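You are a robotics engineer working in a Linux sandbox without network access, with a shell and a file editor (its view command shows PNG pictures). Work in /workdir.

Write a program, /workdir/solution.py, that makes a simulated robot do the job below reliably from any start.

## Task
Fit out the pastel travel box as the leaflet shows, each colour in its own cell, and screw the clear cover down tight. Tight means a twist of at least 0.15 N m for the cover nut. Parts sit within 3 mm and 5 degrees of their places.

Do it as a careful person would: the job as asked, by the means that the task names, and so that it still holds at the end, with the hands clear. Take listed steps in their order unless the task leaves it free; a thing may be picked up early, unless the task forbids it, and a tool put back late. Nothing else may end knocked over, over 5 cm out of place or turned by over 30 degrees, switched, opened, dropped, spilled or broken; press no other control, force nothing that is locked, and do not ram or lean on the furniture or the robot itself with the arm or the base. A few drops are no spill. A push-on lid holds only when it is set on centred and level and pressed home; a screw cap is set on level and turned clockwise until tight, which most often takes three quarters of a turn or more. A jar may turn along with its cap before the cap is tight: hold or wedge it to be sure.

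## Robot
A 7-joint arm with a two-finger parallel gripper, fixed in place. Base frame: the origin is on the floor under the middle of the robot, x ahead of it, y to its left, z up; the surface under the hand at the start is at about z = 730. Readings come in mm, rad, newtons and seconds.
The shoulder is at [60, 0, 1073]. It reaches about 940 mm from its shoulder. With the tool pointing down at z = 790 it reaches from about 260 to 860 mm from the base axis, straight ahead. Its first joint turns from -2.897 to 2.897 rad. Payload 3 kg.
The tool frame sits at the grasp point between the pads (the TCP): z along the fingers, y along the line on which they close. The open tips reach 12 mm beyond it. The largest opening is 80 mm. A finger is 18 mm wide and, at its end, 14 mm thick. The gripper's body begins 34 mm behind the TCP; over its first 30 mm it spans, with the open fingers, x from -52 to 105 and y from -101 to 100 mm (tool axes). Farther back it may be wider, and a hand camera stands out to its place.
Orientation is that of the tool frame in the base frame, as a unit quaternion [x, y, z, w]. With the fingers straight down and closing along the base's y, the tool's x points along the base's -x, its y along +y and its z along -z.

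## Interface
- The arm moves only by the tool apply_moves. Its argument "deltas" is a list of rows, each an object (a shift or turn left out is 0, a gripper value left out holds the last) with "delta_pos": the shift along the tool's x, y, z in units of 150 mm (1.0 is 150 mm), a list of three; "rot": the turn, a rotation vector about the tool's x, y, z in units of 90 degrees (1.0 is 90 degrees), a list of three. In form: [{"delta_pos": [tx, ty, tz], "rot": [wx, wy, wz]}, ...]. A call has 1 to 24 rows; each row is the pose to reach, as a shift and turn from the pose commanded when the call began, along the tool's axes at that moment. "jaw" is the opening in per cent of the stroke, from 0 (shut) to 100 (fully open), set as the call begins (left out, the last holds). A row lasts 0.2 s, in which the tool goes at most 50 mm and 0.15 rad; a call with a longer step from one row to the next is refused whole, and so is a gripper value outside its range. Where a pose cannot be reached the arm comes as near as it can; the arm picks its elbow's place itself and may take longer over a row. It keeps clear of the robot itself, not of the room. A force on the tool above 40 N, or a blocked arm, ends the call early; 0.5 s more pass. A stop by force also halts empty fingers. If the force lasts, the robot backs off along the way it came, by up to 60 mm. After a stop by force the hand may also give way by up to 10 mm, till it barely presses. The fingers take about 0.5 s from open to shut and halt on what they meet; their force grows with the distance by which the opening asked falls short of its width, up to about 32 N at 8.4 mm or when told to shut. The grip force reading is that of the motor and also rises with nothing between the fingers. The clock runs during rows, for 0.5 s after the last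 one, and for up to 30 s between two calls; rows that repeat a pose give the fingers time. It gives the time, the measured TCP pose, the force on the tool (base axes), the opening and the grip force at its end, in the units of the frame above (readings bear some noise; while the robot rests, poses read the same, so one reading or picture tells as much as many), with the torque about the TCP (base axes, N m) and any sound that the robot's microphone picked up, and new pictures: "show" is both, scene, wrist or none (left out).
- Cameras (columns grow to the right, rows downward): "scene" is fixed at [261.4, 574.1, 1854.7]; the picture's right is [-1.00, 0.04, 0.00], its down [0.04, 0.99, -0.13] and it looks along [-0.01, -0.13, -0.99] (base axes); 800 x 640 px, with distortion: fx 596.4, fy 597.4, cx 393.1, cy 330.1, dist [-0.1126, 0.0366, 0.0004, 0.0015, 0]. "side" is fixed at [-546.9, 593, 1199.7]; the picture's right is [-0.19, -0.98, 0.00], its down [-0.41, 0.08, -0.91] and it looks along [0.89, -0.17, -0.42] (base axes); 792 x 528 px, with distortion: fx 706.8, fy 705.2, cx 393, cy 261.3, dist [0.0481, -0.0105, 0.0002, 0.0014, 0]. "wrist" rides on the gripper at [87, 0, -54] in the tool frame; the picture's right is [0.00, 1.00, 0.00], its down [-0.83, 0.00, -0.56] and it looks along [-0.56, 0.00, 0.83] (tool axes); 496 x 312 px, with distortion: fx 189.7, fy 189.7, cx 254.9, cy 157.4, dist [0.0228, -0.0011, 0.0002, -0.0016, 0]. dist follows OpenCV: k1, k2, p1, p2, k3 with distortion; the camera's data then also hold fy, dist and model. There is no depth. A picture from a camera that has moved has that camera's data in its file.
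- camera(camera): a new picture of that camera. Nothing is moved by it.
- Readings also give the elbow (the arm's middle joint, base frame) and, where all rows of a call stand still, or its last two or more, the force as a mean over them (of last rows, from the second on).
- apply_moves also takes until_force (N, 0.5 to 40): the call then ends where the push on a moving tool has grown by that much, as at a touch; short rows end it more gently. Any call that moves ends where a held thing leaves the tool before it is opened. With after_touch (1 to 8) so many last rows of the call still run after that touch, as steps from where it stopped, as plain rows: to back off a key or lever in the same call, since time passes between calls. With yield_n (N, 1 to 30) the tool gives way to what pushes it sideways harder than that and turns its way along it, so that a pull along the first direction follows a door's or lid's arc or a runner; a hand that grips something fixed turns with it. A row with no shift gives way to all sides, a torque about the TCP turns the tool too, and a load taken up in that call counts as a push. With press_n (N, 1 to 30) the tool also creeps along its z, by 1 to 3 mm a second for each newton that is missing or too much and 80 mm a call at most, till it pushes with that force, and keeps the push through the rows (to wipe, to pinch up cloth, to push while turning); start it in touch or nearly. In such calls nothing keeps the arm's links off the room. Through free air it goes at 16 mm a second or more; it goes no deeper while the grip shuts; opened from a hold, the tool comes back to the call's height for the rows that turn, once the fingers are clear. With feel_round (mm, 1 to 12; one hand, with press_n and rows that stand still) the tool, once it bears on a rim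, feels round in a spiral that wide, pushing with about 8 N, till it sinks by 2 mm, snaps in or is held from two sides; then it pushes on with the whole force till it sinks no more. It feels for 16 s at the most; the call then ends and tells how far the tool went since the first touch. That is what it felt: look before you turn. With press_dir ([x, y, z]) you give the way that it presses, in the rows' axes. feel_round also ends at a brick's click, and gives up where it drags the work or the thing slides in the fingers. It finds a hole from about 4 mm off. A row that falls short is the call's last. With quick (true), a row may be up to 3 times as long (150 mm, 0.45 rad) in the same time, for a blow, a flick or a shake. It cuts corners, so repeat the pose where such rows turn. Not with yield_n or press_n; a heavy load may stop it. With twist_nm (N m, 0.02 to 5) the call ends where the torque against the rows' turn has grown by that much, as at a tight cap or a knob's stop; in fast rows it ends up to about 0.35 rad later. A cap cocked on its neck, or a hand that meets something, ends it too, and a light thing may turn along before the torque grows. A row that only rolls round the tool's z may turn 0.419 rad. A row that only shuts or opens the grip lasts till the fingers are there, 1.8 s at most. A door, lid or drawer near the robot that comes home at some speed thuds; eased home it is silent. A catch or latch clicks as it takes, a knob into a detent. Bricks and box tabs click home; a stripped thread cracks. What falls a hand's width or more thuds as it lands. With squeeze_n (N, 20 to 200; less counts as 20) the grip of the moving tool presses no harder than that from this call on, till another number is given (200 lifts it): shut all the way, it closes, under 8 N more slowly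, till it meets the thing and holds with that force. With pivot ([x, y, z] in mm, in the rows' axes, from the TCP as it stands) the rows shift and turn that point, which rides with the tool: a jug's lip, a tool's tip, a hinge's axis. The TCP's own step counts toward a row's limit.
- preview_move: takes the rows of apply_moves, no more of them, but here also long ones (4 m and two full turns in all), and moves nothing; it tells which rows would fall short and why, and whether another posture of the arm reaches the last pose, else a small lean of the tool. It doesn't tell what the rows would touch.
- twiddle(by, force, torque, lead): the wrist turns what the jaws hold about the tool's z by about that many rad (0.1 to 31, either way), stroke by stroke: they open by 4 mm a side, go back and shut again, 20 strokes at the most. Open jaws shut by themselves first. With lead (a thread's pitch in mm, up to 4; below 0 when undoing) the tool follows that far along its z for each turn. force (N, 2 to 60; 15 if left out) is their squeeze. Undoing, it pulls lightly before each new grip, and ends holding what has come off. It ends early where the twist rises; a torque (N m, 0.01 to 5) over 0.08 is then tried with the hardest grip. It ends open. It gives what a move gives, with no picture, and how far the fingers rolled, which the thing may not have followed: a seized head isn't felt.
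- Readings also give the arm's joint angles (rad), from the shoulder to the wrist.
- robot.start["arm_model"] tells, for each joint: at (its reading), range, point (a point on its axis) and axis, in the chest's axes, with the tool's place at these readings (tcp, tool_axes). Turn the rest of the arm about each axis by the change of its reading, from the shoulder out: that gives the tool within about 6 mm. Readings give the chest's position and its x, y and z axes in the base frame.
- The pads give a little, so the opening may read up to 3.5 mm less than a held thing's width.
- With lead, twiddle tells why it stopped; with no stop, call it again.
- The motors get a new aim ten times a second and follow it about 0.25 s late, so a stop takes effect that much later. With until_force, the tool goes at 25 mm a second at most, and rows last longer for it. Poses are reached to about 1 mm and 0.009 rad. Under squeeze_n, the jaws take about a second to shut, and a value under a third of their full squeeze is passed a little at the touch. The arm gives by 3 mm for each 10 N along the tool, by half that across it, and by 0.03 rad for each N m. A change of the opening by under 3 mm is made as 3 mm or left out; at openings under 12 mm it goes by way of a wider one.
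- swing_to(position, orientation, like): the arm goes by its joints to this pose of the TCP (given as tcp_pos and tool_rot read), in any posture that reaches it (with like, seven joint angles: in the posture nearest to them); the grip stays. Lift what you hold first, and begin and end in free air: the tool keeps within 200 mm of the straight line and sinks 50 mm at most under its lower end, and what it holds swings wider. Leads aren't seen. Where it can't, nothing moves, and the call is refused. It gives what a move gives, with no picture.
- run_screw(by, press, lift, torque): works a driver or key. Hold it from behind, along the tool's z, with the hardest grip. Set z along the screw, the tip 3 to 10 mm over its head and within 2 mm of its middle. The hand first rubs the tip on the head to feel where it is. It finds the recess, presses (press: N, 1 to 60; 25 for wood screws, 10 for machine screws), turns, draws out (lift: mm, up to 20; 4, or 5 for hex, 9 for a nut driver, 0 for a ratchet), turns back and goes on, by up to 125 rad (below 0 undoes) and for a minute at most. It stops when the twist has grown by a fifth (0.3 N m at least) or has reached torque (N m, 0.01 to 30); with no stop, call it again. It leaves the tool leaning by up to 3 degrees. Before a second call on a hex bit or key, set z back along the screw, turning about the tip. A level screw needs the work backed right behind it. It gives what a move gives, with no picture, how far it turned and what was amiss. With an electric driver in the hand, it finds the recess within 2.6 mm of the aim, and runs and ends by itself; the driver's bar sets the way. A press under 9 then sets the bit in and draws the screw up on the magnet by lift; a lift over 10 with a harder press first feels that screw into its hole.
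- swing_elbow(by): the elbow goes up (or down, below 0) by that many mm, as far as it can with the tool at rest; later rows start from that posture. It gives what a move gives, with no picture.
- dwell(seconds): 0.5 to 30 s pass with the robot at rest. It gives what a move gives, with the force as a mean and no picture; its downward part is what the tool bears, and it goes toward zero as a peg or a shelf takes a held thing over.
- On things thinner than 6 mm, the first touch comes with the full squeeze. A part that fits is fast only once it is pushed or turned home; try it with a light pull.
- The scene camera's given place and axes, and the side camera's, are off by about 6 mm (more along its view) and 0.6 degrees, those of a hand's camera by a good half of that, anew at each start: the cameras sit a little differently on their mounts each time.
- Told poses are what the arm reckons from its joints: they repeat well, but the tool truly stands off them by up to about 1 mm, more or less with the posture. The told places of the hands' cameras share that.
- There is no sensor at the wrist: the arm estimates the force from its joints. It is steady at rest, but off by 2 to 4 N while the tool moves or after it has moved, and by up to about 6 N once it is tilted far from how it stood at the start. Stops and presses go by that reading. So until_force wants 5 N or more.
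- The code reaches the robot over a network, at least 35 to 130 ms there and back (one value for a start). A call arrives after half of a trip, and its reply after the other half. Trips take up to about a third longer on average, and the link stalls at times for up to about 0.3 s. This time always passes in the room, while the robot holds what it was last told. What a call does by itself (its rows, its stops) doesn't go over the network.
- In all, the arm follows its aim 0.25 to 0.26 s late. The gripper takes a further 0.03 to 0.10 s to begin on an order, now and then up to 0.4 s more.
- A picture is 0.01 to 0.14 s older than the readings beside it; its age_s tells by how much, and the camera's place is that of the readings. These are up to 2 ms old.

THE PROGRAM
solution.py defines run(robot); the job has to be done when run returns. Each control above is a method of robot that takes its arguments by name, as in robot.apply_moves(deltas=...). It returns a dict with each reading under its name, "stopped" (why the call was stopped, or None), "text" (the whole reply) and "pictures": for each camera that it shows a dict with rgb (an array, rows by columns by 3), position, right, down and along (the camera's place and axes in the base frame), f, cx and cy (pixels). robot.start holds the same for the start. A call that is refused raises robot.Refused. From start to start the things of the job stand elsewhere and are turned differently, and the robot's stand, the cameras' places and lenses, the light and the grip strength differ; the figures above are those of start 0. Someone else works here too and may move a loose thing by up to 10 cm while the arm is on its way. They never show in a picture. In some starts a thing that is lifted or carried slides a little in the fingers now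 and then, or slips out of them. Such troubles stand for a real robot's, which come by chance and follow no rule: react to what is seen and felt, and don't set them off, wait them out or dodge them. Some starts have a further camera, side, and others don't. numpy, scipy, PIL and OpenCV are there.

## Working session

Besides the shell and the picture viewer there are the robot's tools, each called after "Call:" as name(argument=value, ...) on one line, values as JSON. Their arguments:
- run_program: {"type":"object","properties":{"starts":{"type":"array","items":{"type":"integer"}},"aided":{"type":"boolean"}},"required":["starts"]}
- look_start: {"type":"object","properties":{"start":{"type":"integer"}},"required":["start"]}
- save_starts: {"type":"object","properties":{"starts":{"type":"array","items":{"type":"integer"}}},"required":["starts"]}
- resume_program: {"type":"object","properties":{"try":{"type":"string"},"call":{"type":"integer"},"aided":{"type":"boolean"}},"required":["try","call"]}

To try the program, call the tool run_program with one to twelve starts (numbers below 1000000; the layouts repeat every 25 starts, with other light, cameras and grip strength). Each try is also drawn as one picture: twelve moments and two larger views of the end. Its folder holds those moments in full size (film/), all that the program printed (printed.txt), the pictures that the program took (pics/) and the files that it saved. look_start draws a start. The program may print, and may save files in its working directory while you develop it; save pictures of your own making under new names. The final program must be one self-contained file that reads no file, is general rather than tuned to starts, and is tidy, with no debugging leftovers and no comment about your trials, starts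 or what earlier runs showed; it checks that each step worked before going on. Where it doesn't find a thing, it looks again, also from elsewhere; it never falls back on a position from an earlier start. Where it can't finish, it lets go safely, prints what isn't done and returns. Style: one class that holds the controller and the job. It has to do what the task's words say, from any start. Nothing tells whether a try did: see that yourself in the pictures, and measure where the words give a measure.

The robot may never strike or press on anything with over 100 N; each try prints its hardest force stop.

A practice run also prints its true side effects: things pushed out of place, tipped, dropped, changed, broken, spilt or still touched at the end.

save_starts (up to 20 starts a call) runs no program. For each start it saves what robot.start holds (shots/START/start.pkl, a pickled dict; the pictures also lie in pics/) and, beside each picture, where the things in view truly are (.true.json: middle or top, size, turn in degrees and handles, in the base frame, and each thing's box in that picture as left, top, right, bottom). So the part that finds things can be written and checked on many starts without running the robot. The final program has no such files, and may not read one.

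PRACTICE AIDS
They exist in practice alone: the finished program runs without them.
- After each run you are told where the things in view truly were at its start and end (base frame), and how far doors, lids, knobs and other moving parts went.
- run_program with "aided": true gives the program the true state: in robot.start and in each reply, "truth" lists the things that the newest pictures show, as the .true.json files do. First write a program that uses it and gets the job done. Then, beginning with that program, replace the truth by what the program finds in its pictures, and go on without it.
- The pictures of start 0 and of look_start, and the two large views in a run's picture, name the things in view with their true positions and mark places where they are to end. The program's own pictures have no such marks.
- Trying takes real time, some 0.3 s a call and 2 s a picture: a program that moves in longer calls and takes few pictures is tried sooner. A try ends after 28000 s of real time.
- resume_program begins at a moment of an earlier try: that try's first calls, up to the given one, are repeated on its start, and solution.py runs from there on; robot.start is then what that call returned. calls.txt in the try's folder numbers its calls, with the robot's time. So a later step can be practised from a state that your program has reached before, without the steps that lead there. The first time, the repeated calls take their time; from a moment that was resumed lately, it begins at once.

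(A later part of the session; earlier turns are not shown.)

```bash
cd /workdir && F='box \[\|regain\|recover\|survey\|^ *[0-9]* *[0-9.]*  *[a-z]* 0\.\|STOP.*as much'; echo "## 7";  awk '$1>=223 && $1<=365' runs/068_start7/dbg.txt | grep -v "$F\|long div" | cut -c12-140 | head -40; echo "## 1"; awk '$1>=370 && $1<=400' runs/068_start1/dbg.txt | grep -v "$F" | cut -c12-140 | head -24;  awk '$1>=549 && $1<=680' runs/068_start1/dbg.txt | grep -v "$F" | cut -c12-140 | head -40
```

```text
## 7
      short divider 0.5 [104.1 118.6 8.1 | 0.1 p-0.0 r0.1]
      short divider 0.49 [0.0 0.2 17.1 | 90.2 p-0.0 r-1.8]
  == 1 short divider real 860
    locate [89]  [0.0 -0.0 18.8 | 90.2 p0.5 r-0.4] 0.53
    locate [89, 90]  [-0.0 -2.3 18.8 | 90.2 p-1.4 r-0.4] 0.57
    locate [89, 90, 91]  [-0.1 -2.6 19.0 | 90.2 p-1.3 r-0.4] 0.54
    take [-0.1 -2.0 29.8 | -89.8 p1.4 r-0.4 v] gap 8.4 cost 0.0 direct True t 0.0 w 3.0 [-0.2 0.0 11.1 | 180.0 p0.0 r0.0 v]
    grip 92 [0.1 -0.5 11.5 | 179.8 p-0.0 r0.0 v] 0.34 0.43 0.8
    grip 93 [0.1 -0.5 11.6 | 179.8 p-0.1 r0.0 v] 0.39 0.48 0.1
    goal [-0.5 0.1 28.6 | -90.2 p0.1 r0.0 v] off [-0.2 -0.0 -24.9 | -0.1 p-0.0 r-0.0]
    TROUBLE the short divider does not go in
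  set down [-260.0 30.0 8.0 | -179.7 p0.0 r0.0]
      short divider 0.49 [103.7 118.5 7.9 | 0.0 p-0.0 r0.1]
      short divider 0.53 [-262.5 29.6 8.1 | -0.1 p-0.0 r0.0]
  == 1 short divider real 1243
    no grasp [103.7 118.5 7.9 | 0.0 p-0.0 r0.1] 49.5
    locate [120]  [103.7 118.7 8.0 | 0.1 p-0.0 r0.0] 0.56
    no grasp [103.7 118.7 8.0 | 0.1 p-0.0 r0.0] 51.1
    take [-0.3 -2.0 29.8 | -89.8 p1.4 r-0.4 v] gap 8.4 cost 0.0 direct True t 51.1 w 40.1 
    TROUBLE the hand cannot get at the short divider
      short divider 0.53 [103.8 118.3 8.0 | 0.1 p-0.1 r0.1]
      short divider 0.56 [-262.5 29.3 8.3 | -0.2 p0.0 r-0.0]
  == 1 short divider real 1561
## 1
      long divider 0.49 [0.3 -119.0 9.0 | 0.0 p-0.0 r-0.2]
      long divider 0.48 [63.6 -182.1 9.5 | 0.2 p-0.1 r-0.2]
      short divider 0.35 [-114.0 70.8 39.6 | 94.7 p-0.0 r1.5]
  == 2 short divider real 1498
    locate [130]  [-115.6 71.9 38.4 | 97.1 p-12.0 r7.2] 0.44
    locate [130, 131]  [-115.6 72.6 40.1 | 96.1 p-9.5 r7.5] 0.31
    take [-114.5 74.3 49.1 | -82.9 p12.0 r7.2 v] gap 6.0 cost 0.2 direct True t 0.0 w 3.2 [-0.4 0.0 10.9 | 180.0 p0.0 r0.0 v]
    grip 132 [-0.2 -0.4 11.1 | 179.9 p-0.1 r0.0 v] 0.26 0.38 0.6
    grip 133 [-0.1 -0.6 11.1 | 179.9 p-0.1 r0.1 v] 0.41 0.48 0.2
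    goal [63.4 -0.1 28.2 | -90.1 p0.1 r0.1 v] off [-0.6 0.1 -27.0 | -0.0 p-0.4 r-0.1]
    TROUBLE the short divider does not go in
  settle [-0.1 55.0 179.5 | -90.0 p20.0 r0.0 v] [ 1.4 -0.5 -1.7] [-0.1  0.1  0. ] [ 0.9  0.5 -0.1  1.7  0.   1.3 -0. ]
  set down [-260.0 -30.0 8.0 | 120.1 p0.0 r0.0]
      long divider 0.51 [63.2 -181.8 9.3 | 0.3 p-0.1 r-0.2]
      long divider 0.47 [0.2 -99.5 3.2 | 0.1 p-0.1 r87.8 v]
  == 3 long divider real 1876
    no grasp [0.2 -99.5 3.2 | 0.1 p-0.1 r87.8 v] 1.7
    locate [192]  [-0.1 -99.5 2.8 | 0.1 p-0.0 r90.0] 0.64
    locate [193] orange [-38.8 -150.0 9.2 | 2.5 p0.0 r-0.0] 0.75
    locate [193, 194] orange [-38.8 -150.1 9.3 | 2.2 p-0.0 r-0.0] 0.65
    take [-30.8 -149.6 23.7 | 2.5 p0.0 r0.0 v] gap 1.7 cost 2.1 direct True t 0.7 w 18.2 [-8.5 -0.0 14.0 | 0.0 p0.0 r-0.0 v]
    set down [-240.0 -130.0 9.5 | -57.9 p0.0 r0.0]
    no grasp [-0.1 -99.5 2.8 | 0.1 p-0.0 r90.0] 3.4
    locate [195]  [0.3 -99.6 2.7 | 0.2 p-0.0 r90.0] 0.63
    locate [196] white [-180.3 -125.8 9.6 | 108.1 p0.0 r-0.0] 0.69
    locate [196, 197] white [-180.3 -125.8 9.6 | 107.9 p0.0 r0.0] 0.52
    take [-180.3 -125.8 24.1 | -71.9 p-0.0 r-0.0 v] gap 12.1 cost 0.0 direct True t 0.0 w 18.2 [0.3 -0.0 14.7 | 180.0 p0.0 r0.0 v
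    set down [-200.0 -90.0 9.5 | 138.0 p0.0 r0.0]
    no grasp [0.3 -99.6 2.7 | 0.2 p-0.0 r90.0] 2.8
    locate [198]  [0.2 -99.6 2.8 | 0.1 p-0.0 r90.0] 0.64
    locate [199] white [-198.9 -89.8 9.4 | 138.8 p-0.0 r0.0] 0.5
    locate [199, 200] white [-199.1 -90.2 9.6 | 137.3 p0.0 r0.0] 0.43
    take [-198.9 -89.8 23.9 | -41.2 p0.0 r0.0 v] gap 5.5 cost 0.0 direct True t 0.0 w 18.2 [-0.2 -0.0 14.3 | 180.0 p0.0 r0.0 v]
    set down [-200.0 -90.0 9.5 | 137.3 p0.0 r0.0]
    no grasp [0.2 -99.6 2.8 | 0.1 p-0.0 r90.0] 3.2
    locate [201]  [0.1 -99.4 2.8 | 0.1 p-0.0 r90.0 v] 0.63
    locate [202] white [-199.9 -89.5 9.4 | 138.8 p-0.0 r0.0] 0.51
    locate [202, 203] white [-200.1 -89.5 9.5 | 138.3 p0.0 r0.0] 0.49
    take [-199.9 -89.5 23.9 | -41.2 p0.0 r0.0 v] gap 6.4 cost 0.0 direct True t 0.0 w 18.2 [0.0 -0.0 13.9 | 180.0 p0.0 r0.0 v]
    set down [-200.0 -90.0 9.5 | 138.3 p0.0 r0.0]
    no grasp [0.1 -99.4 2.8 | 0.1 p-0.0 r90.0 v] 3.3
    locate [204]  [-0.0 -99.4 2.8 | 0.1 p-0.0 r90.0] 0.61
    locate [205] white [-199.1 -90.0 9.3 | 138.9 p-0.0 r0.0] 0.49
    locate [205, 206] white [-199.1 -90.2 9.4 | 137.8 p0.0 r0.0] 0.47
    take [-199.1 -90.0 23.8 | -41.1 p0.0 r0.0 v] gap 5.7 cost 0.0 direct True t 0.0 w 18.2 [0.2 -0.0 14.8 | 180.0 p0.0 r0.0 v]
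    set down [-200.0 -90.0 9.5 | 137.8 p0.0 r0.0]
    no grasp [-0.0 -99.4 2.8 | 0.1 p-0.0 r90.0] 3.0
    take [-199.1 -90.0 23.8 | -41.1 p0.0 r0.0 v] gap 5.7 cost 0.0 direct True t 3.0 w 27.2 
    TROUBLE the hand cannot get at the long divider
      long divider 0.52 [0.2 -99.3 3.2 | 0.1 p0.1 r89.3]
      long divider 0.48 [63.2 -181.8 9.5 | 0.2 p-0.1 r-0.2]
  == 3 long divider real 2186
    no grasp [0.2 -99.3 3.2 | 0.1 p0.1 r89.3] 3.1
```

```bash
cd /workdir; wc -l src/*.py; cat src/b_constants.py; cat src/g_hands.py
```

```text
  178 src/a_geometry.py
  111 src/b_constants.py
  175 src/c_motion.py
  163 src/d_vision.py
  108 src/e_box.py
  216 src/f_parts.py
  317 src/g_hands.py
  236 src/h_job.py
 1504 total
def outward(limit, step):
    return [0] + [sign * value for value in range(step, limit + 1, step) for sign in (1, -1)]


def holding(top, depths, sides, offsets=(0,), rolls=(0,), pitch=30):
    """The ways to pinch a thing from above, each with its cost, the plainest first.

    A side is a yaw, the width across it and a cost. The first depth and offset are the best.
    """
    return sorted((cost + 0.4 * (depths[0] - depth) + 0.02 * abs(offset - offsets[0]) + 0.06 * np.hypot(roll, tilt),
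                   yaw, width, offset, top - depth, roll, tilt)
                  for depth, (yaw, width, cost), offset, roll, tilt
                  in product(depths, sides, offsets, rolls, outward(pitch, 10)))


DOWN = turn("x", 180)
TIP = 12
ATTEMPTS = 8
TABLE_Z, MAT_X, MAT_STEP = 730, 420, 8.3
FLOOR, RIM, STUD_X, PITCH = 9, 30, 144, 1
SHORT_SLOTS, LONG_SLOTS = (-64, 0, 64), (19, -19)
# In the leaflet's order; log ratios of red to green, of green to blue, and of brightness to the ground's.
SHADES = dict(yellow=(0.12, 1.3, 0.55), orange=(0.55, 0.96, 0.55), red=(1.21, 0.04, 0.42), pink=(0.39, -0.21, 0.55),
              green=(-0.7, 0.79, 0.2), teal=(-1.27, -0.04, 0.18), blue=(-0.52, -0.75, 0.3), purple=(0.55, -0.9, 0.2),
              white=(0, -0.03, 0.55), grey=(0, -0.09, 0.08), brown=(0.37, 0.27, -0.1), black=(0, -0.1, -0.8))

WARM, BRIGHT = np.array([1.0, 0.0, -1.0]), np.ones(3)
WELL = notched(126, 55, SHORT_SLOTS, 5) + [(y, -x) for x, y in notched(55, 126, (-19, 19), 5)[1:-1]]
WELL += [(-x, -y) for x, y in WELL]
BOX = SimpleNamespace(
    tone=WARM,
    edges=np.concatenate([prism(rectangle(160, 67), 0, RIM, 12), prism(WELL, FLOOR, RIM, 12)]),
    solids=[block((-160, 160), (-67, 67), (0, FLOOR)),
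            block((-160, 160), (55, 67), (0, RIM)), block((-160, 160), (-67, -55), (0, RIM)),
            block((126, 160), (-67, 67), (0, RIM)), block((-160, -126), (-67, 67), (0, RIM)),
            block((141, 147), (-3, 3), (RIM, 50)), block((-147, -141), (-3, 3), (RIM, 50)),
            block((-52, 52), (-88, -67), (8, 22))])
BOARD = shift(-21, 152.4, 6) @ turn("x", 60) @ shift(0, 150, 0)
LEAFLET = SimpleNamespace(
    tone=BRIGHT,
    edges=marking(rectangle(211.5, 150), BOARD),
    solids=[block((-212, 212), (-152, 152), (-6, 0), BOARD), block((-170, 130), (163, 323), (0, 12))])
MAT = SimpleNamespace(
    tone=None,
    edges=prism(rectangle(MAT_X, 275), -MAT_STEP, 0, 100, shift(y=75)),
    solids=[block((-MAT_X - 2, MAT_X + 2), (-200, 350), (-50, 0)), block((-900, 900), (-400, 600), (-50, -MAT_STEP))])
HOLDERS = [block((x - 7, x + 7), (y - 11, y + 11), (0, 6))
           for x, y in [*product((-246, -155, -94, -3, 59, 150), [118]), *product((-101, 101), (-119, -155))]]

# entry: how far over its place a part is clear of the box; slack: how high it may stop and still be in.
DIVIDER = dict(tone=WARM, hue=(0.135, 0.24), levels=[9], rise=4, symmetry=180, entry=29, slack=2.5, lean=22, opening=14)
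FACES = [(0, 4, 0), (180, 4, 0)]
SHORT = SimpleNamespace(
    name="short divider", half=np.array([59, 2, 8]), yaw_step=4, **DIVIDER,
    rests=[turn("y", pitch) @ turn("x", roll) for pitch, roll in product(outward(14, 14), outward(90, 45))],
    holds=holding(8, (9, 7, 5, 3), FACES, outward(50, 10) + [55, -55], outward(27, 3)),
    edges=prism([(-59, -8), (59, -8)] + notched(59, 8, (-19, 19), -8)[::-1], -2, 2, 16, turn("x", 90)))
LONG = SimpleNamespace(
    name="long divider", half=np.array([130, 2, 8]), yaw_step=2, **DIVIDER,
    rests=[turn("x", roll) for roll in outward(90, 45)],
    holds=holding(8, (9, 7, 5), FACES, (46, 38, 30, 20, 0, -30, 80, -80), outward(27, 3), 20),
    edges=prism(notched(130, -8, SHORT_SLOTS, 8) + [(130, 8), (-130, 8)], -2, 2, 16, turn("x", 90)))
FLAT_HOLDS = holding(2, (5, 3), [(0, 16, 0), (180, 16, 0)], outward(50, 10), outward(9, 3))
PASTEL = SimpleNamespace(
    name="pastel", half=np.array([25, 9.5, 9.5]), tone=None, levels=[17, 9], rise=8, yaw_step=10,
    rests=[turn("x", 22), turn("x", -22), turn("y", 12), turn("y", -12)], symmetry=180, entry=30, lean=22, opening=28,
    holds=holding(9.5, (7, 5, 3), [(0, 19, 0), (180, 19, 0), (90, 50, 1), (270, 50, 1)], outward(8, 8), outward(12, 6)),
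    edges=prism(rectangle(22.3, 6.8), -6.8, 6.8, 18), rounding=2.7)
BOSS = prism(circle(7.7, 20), -7.3, -2.5, 10)
NUT = SimpleNamespace(
    name="nut", half=np.array([12.2, 12.2, 7]), tone=None, hue=(0.2, 0.8), levels=[9], rise=4, yaw_step=180,
    rests=[turn("z", yaw) @ turn("y", tilt) for yaw, tilt in product(range(0, 360, 45), (55, 85))],
    symmetry=30, entry=24, slack=9, lean=12, opening=36,
    holds=sorted((0.7 * (5.4 - depth) + 0.1 * abs(side) + np.interp(abs(pitch), (0, 135, 150), (0, 8.1, 17)), yaw, 24.5,
                  *carry(shift(z=1.6) @ turn("y", -pitch), (side, 0, -depth))[[0, 2]], 0, pitch)
                 for depth, side, yaw, pitch
                 in product((5.4, 3.2, 1), outward(4, 2), range(0, 360, 10), outward(130, 10) + [135, -135, 150, -150])),
    edges=np.concatenate([prism(circle(12.1), -2.5, 6.5, 20), marking(circle(3.4, 12), shift(z=6.5)),
                          BOSS[BOSS[:, 0, 2] < -2.6], marking(circle(3.4, 12), shift(z=-7.3))]),
    core=[block((-10.5, 10.5), (-4.5, 4.5), (-2.3, 6.3), turn("z", yaw)) for yaw in range(0, 180, 45)])
KNOB = prism(circle(10.4), 11, 21.8, 20)
COVER = SimpleNamespace(
    name="cover", half=np.array([160, 67, 2]), tone=None, levels=[4], rise=2, yaw_step=2,
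    rests=[], symmetry=180, entry=28, slack=2.5, lean=12, opening=36,
    holds=holding(22, [15], [(yaw, 21, abs(yaw % 180 - 82) / 20) for yaw in range(7, 360, 15)], pitch=20),
    edges=np.concatenate([KNOB[KNOB[:, 0, 2] > 11.1]] + [marking(circle(radius, 14), shift(x, 0, 2))
                                                        for x in (-STUD_X, STUD_X) for radius in (3.3, 7)]))
DIVIDERS, SMALL, KINDS = (SHORT, LONG), (PASTEL, NUT), (LONG, SHORT, COVER, PASTEL, NUT)
for _kind in KINDS:
    _kind.solids = [(np.eye(4), _kind.half)] + [block((-11, 11), (-11, 11), (2, 24))] * (_kind is COVER)


def leaflet_steps():
    """The parts in the leaflet's order, each with its place in the box."""
    steps = [(SHORT, None, shift(x, 0, FLOOR + 8) @ turn("z", 90)) for x in SHORT_SLOTS]
    steps += [(LONG, None, shift(0, y, FLOOR + 8)) for y in LONG_SLOTS]
    steps += [(PASTEL, colour, shift(x, y, FLOOR + 9.5))
              for colour, (y, x) in zip(SHADES, product((38, 0, -38), (-96, -32, 32, 96)))]
    steps += [(COVER, None, shift(z=RIM + 2))] + [(NUT, None, shift(x, 0, RIM + 11)) for x in (STUD_X, -STUD_X)]
    return [SimpleNamespace(kind=kind, colour=colour, name=f"{colour or ''} {kind.name}".strip(), place=place, done=False)
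            for kind, colour, place in steps]


def stands_on_edge(part):
    return part.kind in DIVIDERS and abs(part.pose[2, 2]) > 0.7


class Trouble(Exception):
    """A step did not work."""


    # ---- taking and setting down ----

    def seat(self, kind, grip, place):
        """The tool pose that puts a part at its place with that grip, if the hand has room there."""
        obstacles = self.fixtures()
        poses = [self.box @ place @ turn("z", yaw) @ inv(grip) for yaw in range(0, 360, kind.symmetry)]
        for pose in sorted(poses, key=lambda p: abs(self.attitude(p)[2] - self.attitude(self.aim)[2])):
            if kind is PASTEL:
                pose = shift(z=RIM + 1.8 - self.tip_height(pose, kind.opening)) @ pose
            if (angle_between(pose[:3, 2], -UP) < kind.lean and self.reaches(pose)
                    and self.room([pose], kind.opening, obstacles) > 0.5):
                return pose
        return None

    def plan_grasp(self, part, place, dearest=np.inf, obstacles=None):
        """The best way to take a part: with room for the hand, and if possible fit for its place."""
        kind, obstacles = part.kind, obstacles or self.obstacles(part)
        obstacles = [solid for solid, gap in zip(obstacles, gaps([(part.pose, kind.half)], obstacles)[0]) if gap < 130]
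        quarter = uprighting(part.pose) if kind in DIVIDERS else np.eye(4)
        height, best = abs(quarter[:3, 2]) @ kind.half, None
        flat = height < kind.half[2]
        for cost, yaw, width, offset, level, roll, pitch in FLAT_HOLDS if flat else kind.holds:
            if cost >= dearest:
                break
            level += 9 * abs(np.sin(np.radians(pitch))) * flat
            side = quarter @ turn("z", yaw)
            pinch = shift(offset, 0, level) @ DOWN @ turn("y", pitch) @ shift(z=-TIP)
            tool = part.pose @ side @ shift(z=-height) @ turn("x", roll) @ shift(z=height) @ pinch
            if tool[2, 2] > -0.6:
                continue
            cost += abs(self.attitude(tool)[2] - 200) / 1000 + angle_between(tool[:3, 2], -UP) / 100 + 2 * self.strain(tool)
            cost += 2 * sum(norm((tool - failed)[:3] * (30, 30, 30, 1)) < 9 for failed in self.failed_grasps)
            opening = width + max(10, 4 + 4 * height * abs(np.sin(np.radians(roll))))
            if cost >= dearest or not self.reaches(tool) or (gap := self.room([tool], opening, obstacles)) < 0.3:
                continue
            gap = min(gap, self.room([tool @ shift(z=-z) for z in (15, 45)], opening, obstacles))
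            cost += 1.5 * max(0, 3 - gap)
            if gap >= 0.3 and cost < dearest:
                grip = inv(side @ pinch)
                square = not flat and width < 30 and not (roll and kind is PASTEL)
                direct = square and self.seat(kind, grip, place) is not None
                cost += 4 * (not direct)
                if cost < dearest:
                    dearest, best = cost, SimpleNamespace(cost=cost, tool=tool, grip=grip, width=width,
                                                          opening=opening, direct=direct, gap=gap)
        return best

    def view_part(self, part, yaw):
        self.travel(self.vantage(part.pose[:3, 3], yaw, 130 + part.kind.half[0] / 3), opening=40)
        return self.look()

    def locate(self, part, views):
        """Correct a part's pose from close views."""
        pose, quality = self.examine(part.kind, part.pose, views, self.scenery(part))
        if quality < 0.28 or part.colour and self.misfit(self.shade(PASTEL, pose, views), part.colour) > 0.6:
            raise Trouble(f"the {part.kind.name} is not where it was")
        part.pose, part.quality = pose, quality

    def take(self, part, place):
        """Pick a part up; tell whether this grip will do for its place."""
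        def plan():
            found = self.plan_grasp(part, place)
            if found is None:
                raise Trouble(f"the hand cannot get at the {part.kind.name}")
            return found

        grasp = plan()
        heading = azimuth((inv(self.bench) @ grasp.tool)[:3, 0])
        aside = 50 * (part.kind in DIVIDERS) * (1 if self.attitude(grasp.tool)[2] < 200 else -1)
        views = [self.view_part(part, heading + aside)]
        self.locate(part, views)
        for _ in range(3):
            grasp = plan()
            self.travel(grasp.tool @ shift(z=-45), grasp.opening)
            before = part.pose
            views.append(self.look())
            self.locate(part, views)
            if is_small(inv(before) @ part.pose, 2, 3):
                break
        if not is_small(inv(before) @ part.pose, 5, 12):
            raise Trouble(f"it is not clear how the {part.kind.name} lies")
        goal = part.pose @ inv(before) @ grasp.tool
        self.failed_grasps.append(goal)
        self.move(goal @ shift(z=-22))
        if self.move(goal, 5, until_force=8) and norm((goal - self.tool)[:3, 3]) > 2.5:
            raise Trouble(f"the fingers met something on their way to the {part.kind.name}")
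        missed = (inv(self.tool) @ goal)[:3, 3]
        self.set_jaws(0)
        if not grasp.width - 3.5 < self.width < grasp.width + 2.5 or self.width < 1.5:
            raise Trouble(f"the fingers did not close on the {part.kind.name}")
        self.held, self.grip = part, shift(missed[0], 0, missed[2]) @ grasp.grip
        if self.follow([goal @ shift(z=-z) for z in (3, 8, 16, 30, 45)], jaw=0) or self.width < 1.5:
            raise Trouble(f"the {part.kind.name} did not come up")
        self.failed_grasps.pop()
        return grasp.direct

    def measure_grip(self, view, spread):
        """Correct where the held part sits in the fingers; give how far its corners have shifted."""
        kind = self.held.kind
        edges = kind.edges @ self.grip[:3, :3].T
        edges[:, 0] += self.grip[:3, 3]
        model = SimpleNamespace(**{**vars(kind), "edges": edges, "core": moved(self.grip, getattr(kind, "core", []))})
        pose, firm = self.fit(model, self.tool, [view], (0.7, 0.4, 0.7, 0.3, 0.5, 0.3), starts=20)
        slid, quality = self.fit(model, self.tool, [view], spread)
        if quality > firm + 0.12:
            pose = slid
        elif firm < 0.25:
            return 0
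        grip = inv(self.tool) @ pose @ self.grip
        change = norm(carry(grip, CORNERS * kind.half) - carry(self.grip, CORNERS * kind.half), axis=1).max()
        self.grip = grip
        return change

    def release(self, opening):
        """Open the fingers and draw them back."""
        self.set_jaws(opening)
        self.held = self.grip = None
        self.follow([shift(z=z) @ self.aim for z in (5, 15, 40)])

    def tool_for(self, pose):
        """The tool pose that has the held part at a pose on the mat, or as near as the finger tips allow."""
        tool = pose @ inv(self.grip)
        return shift(z=max(0, 1.2 - self.tip_height(tool, self.width + 9))) @ tool

    def set_down(self, pose):
        """Put the held part down at a pose on the bench."""
        part, goal = self.held, self.tool_for(pose)
        self.travel(shift(z=40) @ goal)
        stopped = (self.move(shift(z=5) @ goal, 4, until_force=5)
                   or self.move(self.tool_for(shift(z=-2) @ pose), 1.5, until_force=5))
        if stopped and self.tool[2, 3] > goal[2, 3] + 12:
            raise Trouble(f"something is in the way of the {part.kind.name}")
        part.pose = pose
        self.release(self.width + 9)

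    def park(self, shunned=None):
        """Set the held part down on a free and handy spot of the mat, or else where it was taken from.

        It is kept away from a shunned pose. Where setting it level would lean the hand too far,
        the part is left to tip the rest of the way.
        """
        kind, now = self.held.kind, self.tool @ self.grip
        scenery, obstacles = self.scenery() + moved(self.bench, HOLDERS), self.obstacles()
        level = turn("z", azimuth(now[:3, 0])) @ inv(uprighting(now) if kind in DIVIDERS else np.eye(4))
        lean = swing((level @ inv(self.grip))[:3, 2], -UP)
        spots = [carry(self.bench, (x, y, 0)) for x, y in product(range(-380, 381, 20), range(-170, 61, 20))]
        spots = sorted((spot for spot in spots if shunned is None or norm(spot - shunned[:3, 3]) > 200),
                       key=lambda spot: norm(spot - self.bench[:3, 3]) + norm(spot - now[:3, 3]) / 2)
        for room, limit in product((30, 18, 6), (44, 28)):
            rest = spin(unit(lean) * max(0, norm(lean) - limit)) @ level
            rest = shift(z=abs(rest[2, :3]) @ kind.half) @ rest
            for spot, yaw in product(spots, outward(180, 30)):
                pose = shift(*spot) @ turn("z", yaw) @ rest
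                if (self.lies_within(kind, pose, 15 - MAT_X, MAT_X - 15) and not self.strain(pose @ inv(self.grip))
                        and gaps(moved(pose, kind.solids), scenery).min() > room
                        and self.reaches(tool := self.tool_for(pose)) and self.room([tool], self.width + 9, obstacles) > 0.3):
                    return self.set_down(pose)
        return self.set_down(self.held.pose)

    def fingertip(self, path, obstacles, yaws, lean=40):
        """The pose, relative to a frame, that rests the shut fingers on it and can follow it along a path; or None."""
        for pitch, yaw in product(outward(lean, 10), yaws):
            pose = turn("z", yaw) @ DOWN @ turn("y", pitch) @ shift(9 * np.sign(pitch), 0, -TIP)
            tools = [frame @ pose for frame in path]
            if all(map(self.reaches, tools)) and self.room(tools + [shift(z=28) @ tools[0]], 0, obstacles) > 1:
                return pose
        return None

    def push(self, start, way, opening=0, force=7):
        """Lower the fingers at a tool pose and push with them along a way; give how far they got."""
        self.travel(shift(z=35) @ start, opening)
        if self.move(start, 4, until_force=6) and self.tool[2, 3] > start[2, 3] + 3:
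            raise Trouble("the fingers met something on their way down")
        self.move(shift(*way) @ start, 4, until_force=force)
        distance = (self.tool - start)[:3, 3] @ unit(way)
        self.move(shift(*unit(way) * -5) @ self.aim, 3)
        self.rise(35)
        return distance

    def drag(self, start, goal):
        """Press lightly on a part with the shut fingers at one tool pose, and take it along to another."""
        self.travel(shift(z=28) @ start, opening=0)
        self.move(shift(z=10) @ start)
        self.move(shift(z=-4) @ start, 2, until_force=5)
        sunk = shift(z=self.tool[2, 3] - start[2, 3] - 2.5)
        self.follow([sunk @ start] * 2 + self.line(sunk @ start, sunk @ goal, 1) + [sunk @ goal] * 2)
        self.rise(28)

    def has_lane(self, solids, way, obstacles):
        """Whether solids can slide along a way without running into anything."""
        allowed = np.minimum(1, gaps(solids, obstacles).min(0) - 1)
        return all((gaps(moved(shift(*way * t), solids), obstacles).min(0) > allowed).all() for t in np.linspace(0, 1, 12))

    def lanes(self, part, place):
        """The ways by which a part can slide, if on its edge only lengthwise, to where the hand can take it."""
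        kind, obstacles, on_edge = part.kind, self.obstacles(part), stands_on_edge(part)
        for distance, angle in product((30, 60, 100, 140, 180), range(0, 360, 180 if on_edge else 45)):
            way = turn("z", azimuth(part.pose[:3, 0]) + angle)[:3, 0] * distance
            target = SimpleNamespace(kind=kind, pose=shift(*way) @ part.pose)
            if (self.lies_within(kind, target.pose) and self.has_lane(moved(part.pose, kind.solids), way, obstacles)
                    and self.plan_grasp(target, place, 3 if on_edge else 8, obstacles)):
                yield way, angle % 90 == 0

    def shove(self, part, place):
        """Push a part from behind, or draw it under the finger tips, into the open; tell whether there was a way."""
        def along(frame, way):
            return [shift(*way * t) @ frame for t in np.linspace(0, 1, 8)]

        kind, obstacles = part.kind, self.obstacles(part)
        corners = carry(part.pose, CORNERS * kind.half)
        for way, square in self.lanes(part, place):
            ahead, heading = unit(way), turn("z", azimuth(way))
            rear = corners[np.argsort(corners @ ahead)[:4]]
            for height in (2, 8) * square:
                behind = shift(*(rear.mean(0) - 24 * ahead)[:2], rear[:, 2].min() + height) @ heading
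                touch = self.fingertip(along(behind, way + 15 * ahead), obstacles, (0, 180, 90, 270))
                run_up = 0 if touch is None else self.room([behind @ touch], 0, moved(part.pose, kind.solids))
                if run_up > 3 and behind[2, 3] < rear[:, 2].max() - 1:
                    pushed = self.push(behind @ touch, way + ahead * run_up) - run_up
                    part.pose = shift(*ahead * max(pushed, 0)) @ part.pose
                    return True
            top = shift(*(part.pose[:3, 3] + UP * kind.half.min() - 3 * ahead)) @ turn("z", azimuth(part.pose[:3, 0]))
            touch = self.fingertip(along(top, way), obstacles, (90, 270, 60, 120, 240, 300))
            if touch is not None and not stands_on_edge(part):
                self.drag(top @ touch, shift(*way) @ top @ touch)
                part.pose = shift(*way) @ part.pose
                return True
        return False

    def shift_box(self, part, place):
        """Push the box a little way off a part beside it, from the inside; tell whether that was of use."""
        box, solids = self.box, moved(self.box, self.contents())
        side = -np.sign(carry(inv(box), part.pose[:3, 3])[1])
        way = box[:3, 1] * side * 20
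        start = box @ shift(0, 41 * side, FLOOR + 5) @ turn("z", -90) @ DOWN @ shift(z=-TIP)
        others = [solid for solid in self.obstacles(part) if not any(np.allclose(solid[0], own) for own, _ in solids)]
        if not (norm((box - self.bench)[:3, 3] + way) < 32 and self.reaches(start) and self.room([start], 60, solids) > 2
                and gaps(moved(part.pose, part.kind.solids), solids).min() < 40 and self.has_lane(solids, way, others)
                and self.plan_grasp(part, place, 3, others + moved(shift(*way), solids))):
            return False
        self.box = shift(*unit(way) * (self.push(start, way * 1.25, 60, 15) - 5)) @ box
        self.regain_box()
        return True

    def make_way(self, part, place):
        """See to it that the hand can get at a part, by pushing it or the box or by moving small neighbours aside."""
        def distance(other):
            return gaps([(other.pose, other.kind.half)], [(part.pose, part.kind.half)]).min()

        for _ in range(5):
            grasp = self.plan_grasp(part, place)
            if grasp and (grasp.gap > 2 or part.kind in DIVIDERS and not stands_on_edge(part)):
                return
            self.locate(part, [self.view_part(part, -90)])
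            if self.shift_box(part, place) or not (grasp and grasp.direct) and self.shove(part, place):
                continue
            neighbours = [other for other in sorted(self.loose_parts(part), key=distance)
                          if other.kind in SMALL and distance(other) < 130 and self.plan_grasp(other, place)]
            if grasp or not neighbours:
                return
            self.take(neighbours[0], place)
            self.park(part.pose)

    def lies_within(self, kind, pose, left=-640, right=460):
        x, y, _ = carry(inv(self.bench) @ pose, CORNERS * kind.half).T
        return -195 < y.min() and y.max() < 280 and left < x.min() and x.max() < right

    def choose_edge(self, brink, path):
        """The stretch of the mat's side edges that is best for standing up the held divider.

        It gives that stretch's frame, the fingers' pose along their path, and the loose parts that lie there.
        """
        span, sites = self.held.kind.half[0], []
        fixed = self.fixtures() + moved(self.bench, MAT.solids + HOLDERS)
        for lean, side, y in product((0, 10), (-1, 1), np.arange(span - 190, 280 - span, 10)):
            edge = self.bench @ shift(side * MAT_X, y, -MAT_STEP) @ turn("z", 90 - 90 * side)
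            tool = self.tool_for(edge @ brink)
            touch = self.fingertip([edge @ frame for frame in path], fixed, (0, 180), lean)
            if touch is None or not self.reaches(tool) or self.room([tool], self.width + 9, fixed) < 0.3:
                continue
            yard = [block((-30, 60), (-span - 12, span + 12), (0, 40), edge)]
            near = [(gaps(yard, moved(part.pose, part.kind.solids)).min(), part) for part in self.loose_parts()]
            bother = sum(1 if part.kind in SMALL else 10 for gap, part in near if gap < 0)
            bother += sum(gap < 12 for gap, _ in near) / 10 + lean / 20 + abs(y + 60) / 500
            sites.append((bother, edge, touch, [part for gap, part in near if gap < 0]))
        if not sites:
            raise Trouble("the mat's edge is out of reach")
        return min(sites, key=lambda site: site[0])[1:]

    def stand_up(self, place):
        """Lay a divider that is held flat half over the mat's edge, tip it down, and push it upright against that edge.

        If there is no room for that, put it aside and clear the edge first.
        """
        part, down = self.held, np.sign((self.tool @ self.grip)[2, 1])
        brink = shift(-0.5, 0, MAT_STEP + 2) @ turn("z", -90 * down) @ turn("x", 90 * down)
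        over, tipped, beside = path = shift(14, 0, 13), shift(17.5, 0, 7), shift(33, 0, 1.6)
        edge, touch, in_the_way = self.choose_edge(brink, path)
        if in_the_way:
            self.park(edge)
            for other in in_the_way:
                self.make_way(other, place)
                self.take(other, place)
                self.park(edge)
            return
        self.travel(self.vantage(carry(edge, (55, 0, 0)), -90, 150))
        view = self.look()
        edge = self.fit(MAT, self.bench, [view], (2, 0, 0, 0, 0, 0), self.scenery())[0] @ inv(self.bench) @ edge
        self.measure_grip(view, (3, 0.3, 1, 0.3, 2, 0.3))
        self.set_down(edge @ brink)
        self.travel(shift(z=25) @ edge @ over @ touch, opening=0)
        for frame in (over, tipped):
            self.move(edge @ frame @ touch, 1.5, until_force=6)
        self.rise(30)
        self.push(edge @ beside @ touch, -33 * edge[:3, 0])
        part.pose = edge @ shift(2.5, 0, 8) @ turn("z", 90)
```

```bash
cd /workdir; cat src/h_job.py
```

```text
    # ---- the job ----

    def present(self, step):
        """Bring the held part just over its place; give the tool pose that seats it."""
        def goal():
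            pose = self.seat(step.kind, self.grip, step.place)
            if pose is None:
                raise Trouble(f"the {step.kind.name} does not sit well in the fingers")
            return pose

        def above(height):
            pose = goal()
            sunk = (self.box @ step.place - pose @ self.grip)[2, 3]
            return shift(z=step.kind.entry + height + sunk) @ pose

        turning = 1.5 if step.kind is COVER else 0.3
        self.measure_grip(self.watch_box(lambda: above(50)), (3, 0.4, 3, 0.3, 4, turning))
        for _ in range(3):
            if self.measure_grip(self.watch_box(lambda: above(0), 1), (2, 0.4, 2, 0.3, 3, turning)) < 2:
                break
        self.move(above(-4))
        return goal()

    def insert(self, kind, goal):
        """Lower the held part, feeling round for the opening wherever it catches."""
        for reach in (0, 1.2, 1.2, 2, 2, 3):
            if reach:
                part, angles = self.aim @ self.grip, np.radians(np.arange(22) * 50)
                radii = reach * np.minimum(1, 0.3 + np.arange(22) / 14)
                sway = 0 if kind is NUT else np.degrees(0.7 / kind.half[0])
                path = [nudge((r * np.cos(a), r * np.sin(a), -2, 0, 0, sway * r * np.sin(a * 0.45)))
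                        for a, r in zip(angles, radii)] + [shift(z=-2)]
                self.follow([part @ row @ inv(self.grip) for row in path])
            stopped = self.move(shift(z=goal[2, 3] - self.aim[2, 3] - 3) @ self.aim, 4, until_force=6)
            if self.width < 1.5:
                raise Trouble(f"the {kind.name} left the fingers")
            if not stopped or self.tool[2, 3] - goal[2, 3] < kind.slack:
                return
        self.move(shift(z=goal[2, 3] + kind.entry + 10 - self.aim[2, 3]) @ self.aim, 5)
        raise Trouble(f"the {kind.name} does not go in")

    def press(self, step, along):
        """Push on a divider's top with the shut fingers; give how far it stands proud."""
        poses = [self.box @ step.place @ shift(along, 0, 8) @ turn("z", yaw) @ DOWN @ shift(z=-TIP) for yaw in (0, 180)]
        pose = min(filter(self.reaches, poses), key=lambda p: abs(self.attitude(p)[2] - self.attitude(self.aim)[2]))
        self.travel(shift(z=28) @ pose, opening=0)
        self.move(shift(z=14) @ pose)
        self.move(shift(z=-4) @ pose, 2.5, until_force=8)
        proud = self.tool[2, 3] - pose[2, 3]
        self.move(shift(z=28) @ pose)
        return proud

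    def deviation(self, step):
        """Take a close look at a fitted part; give its pose relative to its place."""
        kind, yaw = step.kind, azimuth((inv(self.bench) @ self.aim)[:3, 0])
        view = self.watch_box(lambda: self.vantage((self.box @ step.place)[:3, 3], yaw, 110 + kind.half[0] / 2))
        place = self.box @ step.place
        if kind is PASTEL:
            score, pose = self.spot_in_cell(place, view)
            present = score > 0.24 and self.misfit(self.shade(kind, pose, [view]), step.colour) < 0.55
        else:
            hiding = [solid for solid in self.fixtures() if norm((solid[0] - place)[:3, 3]) > 1]
            pose, quality = self.fit(kind, place, [view], (3, 3, 0.4, 0.3, 0.3, min(3, 120 / kind.half[0])), hiding)
            present = quality > 0.27
        if not present:
            raise Trouble(f"the {step.name} is not in its place")
        return inv(place) @ pose

    def align(self, step):
        """Check a pastel in its cell, and draw it to the middle under the finger tips if it lies off."""
        for distance, angle in ((1.4, 2.5), (1.6, 3), (2, 3.5), (2.3, 4)):
            error = self.deviation(step)
            if is_small(error, distance, angle):
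                return
            top = self.box @ step.place @ shift(z=9.5)
            start = top @ shift(*error[:2, 3]) @ turn("z", azimuth(error[:3, 0]))
            touch = self.fingertip([shift(z=1.5) @ top], self.fixtures(), (90, 270))
            if touch is None:
                break
            self.drag(start @ touch, top @ touch)
        raise Trouble(f"the {step.name} does not lie straight")

    def wrench(self, way):
        """Give a nut three quarters of a turn; tell whether it stood so fast that its flats forced the fingers apart.

        That takes about twice the twist that counts as tight, and shows more clearly than the arm's torque does.
        """
        self.set_jaws(0)
        narrowest = self.width
        if narrowest < 20:
            raise Trouble("the fingers did not close on the nut")
        for _ in range(18):
            self.follow([self.aim @ turn("z", 15 * way)])
            narrowest = min(narrowest, self.width)
            if self.width > narrowest + 1:
                return True
        self.set_jaws(NUT.opening)
        back = [self.aim @ turn("z", -way * angle) for angle in np.linspace(22.5, 270, 12)]
        self.follow(back + [back[-1] @ shift(z=0.75 * PITCH * way)])
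        return False

    def tighten(self, step):
        """Screw a nut down till it is tight; if it binds before it is down, undo it a little and go on."""
        def over(height, way=1):
            bearing = self.attitude(self.box @ step.place @ DOWN)[1]
            return shift(*carry(self.box @ step.place, UP * height)) @ turn("z", bearing + 220 + 135 * way) @ DOWN

        proud, fast = 5, False
        for _ in range(8):
            view = self.watch_box(lambda: over(50), 4, NUT.opening)
            nut, quality = self.fit(NUT, self.box @ step.place @ shift(z=proud), [view], (0.3, 0.3, 3, 0, 0, 0))
            if quality < 0.3:
                raise Trouble("the nut is not on its stud")
            proud = max(0, (nut - self.box @ step.place)[2, 3])
            if fast and proud < 2.8:
                return
            way, strokes = (-1, 1) if fast else (1, 5)
            self.travel(over(30, way))
            self.move(over(proud + 8.5, way), 5, until_force=8)
            fast = any(self.wrench(way) for _ in range(strokes)) and way > 0
            proud = (self.aim - self.box @ step.place)[2, 3] - 8.5
            self.release(NUT.opening)
        raise Trouble("the nut does not get tight")

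    def choose(self, step):
        """The loose part for a step; of several, one in the box or else the one nearest to the leaflet."""
        parts = [part for part in self.parts if part.kind is step.kind and part.colour == step.colour]
        if not parts:
            raise Trouble(f"the {step.name} is not to be seen")
        return min(parts, key=lambda part: (not self.over_box(part.pose[:3, 3]),
                                            gaps([(part.pose, np.ones(3))], moved(self.bench, LEAFLET.solids)).min()))

    def fetch(self, step, part):
        """Take a part, setting it down and taking it anew till the grip is fit for its place."""
        for _ in range(5):
            self.make_way(part, step.place)
            if self.take(part, step.place):
                return
            if step.kind in DIVIDERS and abs(self.grip[1, 2]) > 0.7:
                self.stand_up(step.place)
            else:
                self.park()
        raise Trouble(f"there is no good grip on the {step.name}")

    def bring(self, step, part):
        """Fetch a part and put it in its place. A nut that slips right down its stud is upside down."""
        for _ in range(3):
            self.fetch(step, part)
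            goal = self.present(step)
            if step.kind is PASTEL:
                self.move(goal, 4, until_force=6)
            else:
                self.insert(step.kind, goal)
            if step.kind is not NUT or self.tool[2, 3] > goal[2, 3] + 3:
                part.pose = self.box @ step.place
                return self.release(step.kind.opening)
            self.rise(40)
            self.park()
            part.pose = part.pose @ turn("x", 180)
        raise Trouble("the nut does not catch its thread")

    def install(self, step):
        """Fit one part and check it. A pastel that is in its cell or a nut that is on its stud stays there."""
        kind, part = step.kind, self.choose(step)
        x, y, z = carry(inv(self.box @ step.place), part.pose[:3, 3])
        aside = max(abs(x), abs(y))
        if not (kind is PASTEL and aside < 10 and z < 3 or kind is NUT and aside < 4 and z < 12):
            self.bring(step, part)
        if kind is NUT:
            self.tighten(step)
        if kind in DIVIDERS and max(abs(self.press(step, sign * kind.half[0] * 0.7)) for sign in (1, -1)) > 2:
            raise Trouble(f"the {step.name} is not home")
        if kind is PASTEL:
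            self.align(step)
        elif not is_small(self.deviation(step), 3, 5):
            raise Trouble(f"the {step.name} is not in its place")
        self.parts = [other for other in self.parts if other is not part]
        step.done = True

    def recheck(self, step):
        """Look at a fitted pastel once more; one that has shifted is fitted again."""
        if not step.done:
            return self.install(step)
        step.done = False
        if not is_small(self.deviation(step), 2.3, 4):
            raise Trouble(f"the {step.name} has shifted")
        step.done = True

    def let_go(self):
        """Put down what is held and take the empty hand up."""
        if self.held and self.width > 1.5:
            self.rise(30)
            self.regain_box()
            self.park()
        elif self.held and self.held.kind is COVER:
            self.dropped = self.tool @ self.grip
        self.held = self.grip = None
        self.set_jaws(min(80, self.width + 8))
        self.rise(60)

    def persist(self, action, step=None):
        """Try an action till it works, finding out anew where things are after each mishap."""
        for attempt in range(ATTEMPTS):
            try:
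                if attempt and self.box is not None:
                    self.let_go()
                self.unwind()
                if attempt and step:
                    self.regain_box()
                    self.survey(step)
                return action(step) if step else action()
            except (Trouble, self.robot.Refused):
                if attempt == ATTEMPTS - 1:
                    raise

    def work(self):
        try:
            self.persist(self.find_box)
            self.persist(self.survey)
            for step in self.steps:
                for earlier in self.steps:
                    if step.kind is COVER and earlier.kind is PASTEL:
                        self.persist(self.recheck, earlier)
                self.persist(self.install, step)
            print("The box is fitted out and both nuts are tight.")
        except (Trouble, self.robot.Refused) as trouble:
            print(f"Stopped: {trouble}. Not done:", ", ".join(step.name for step in self.steps if not step.done))
        try:
            self.let_go()
        except (Trouble, self.robot.Refused):
            self.move(shift(z=-150) @ self.aim, 4, until_force=5)
            self.release(min(80, self.width + 10))


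def run(robot):
    BoxFitter(robot).work()
```

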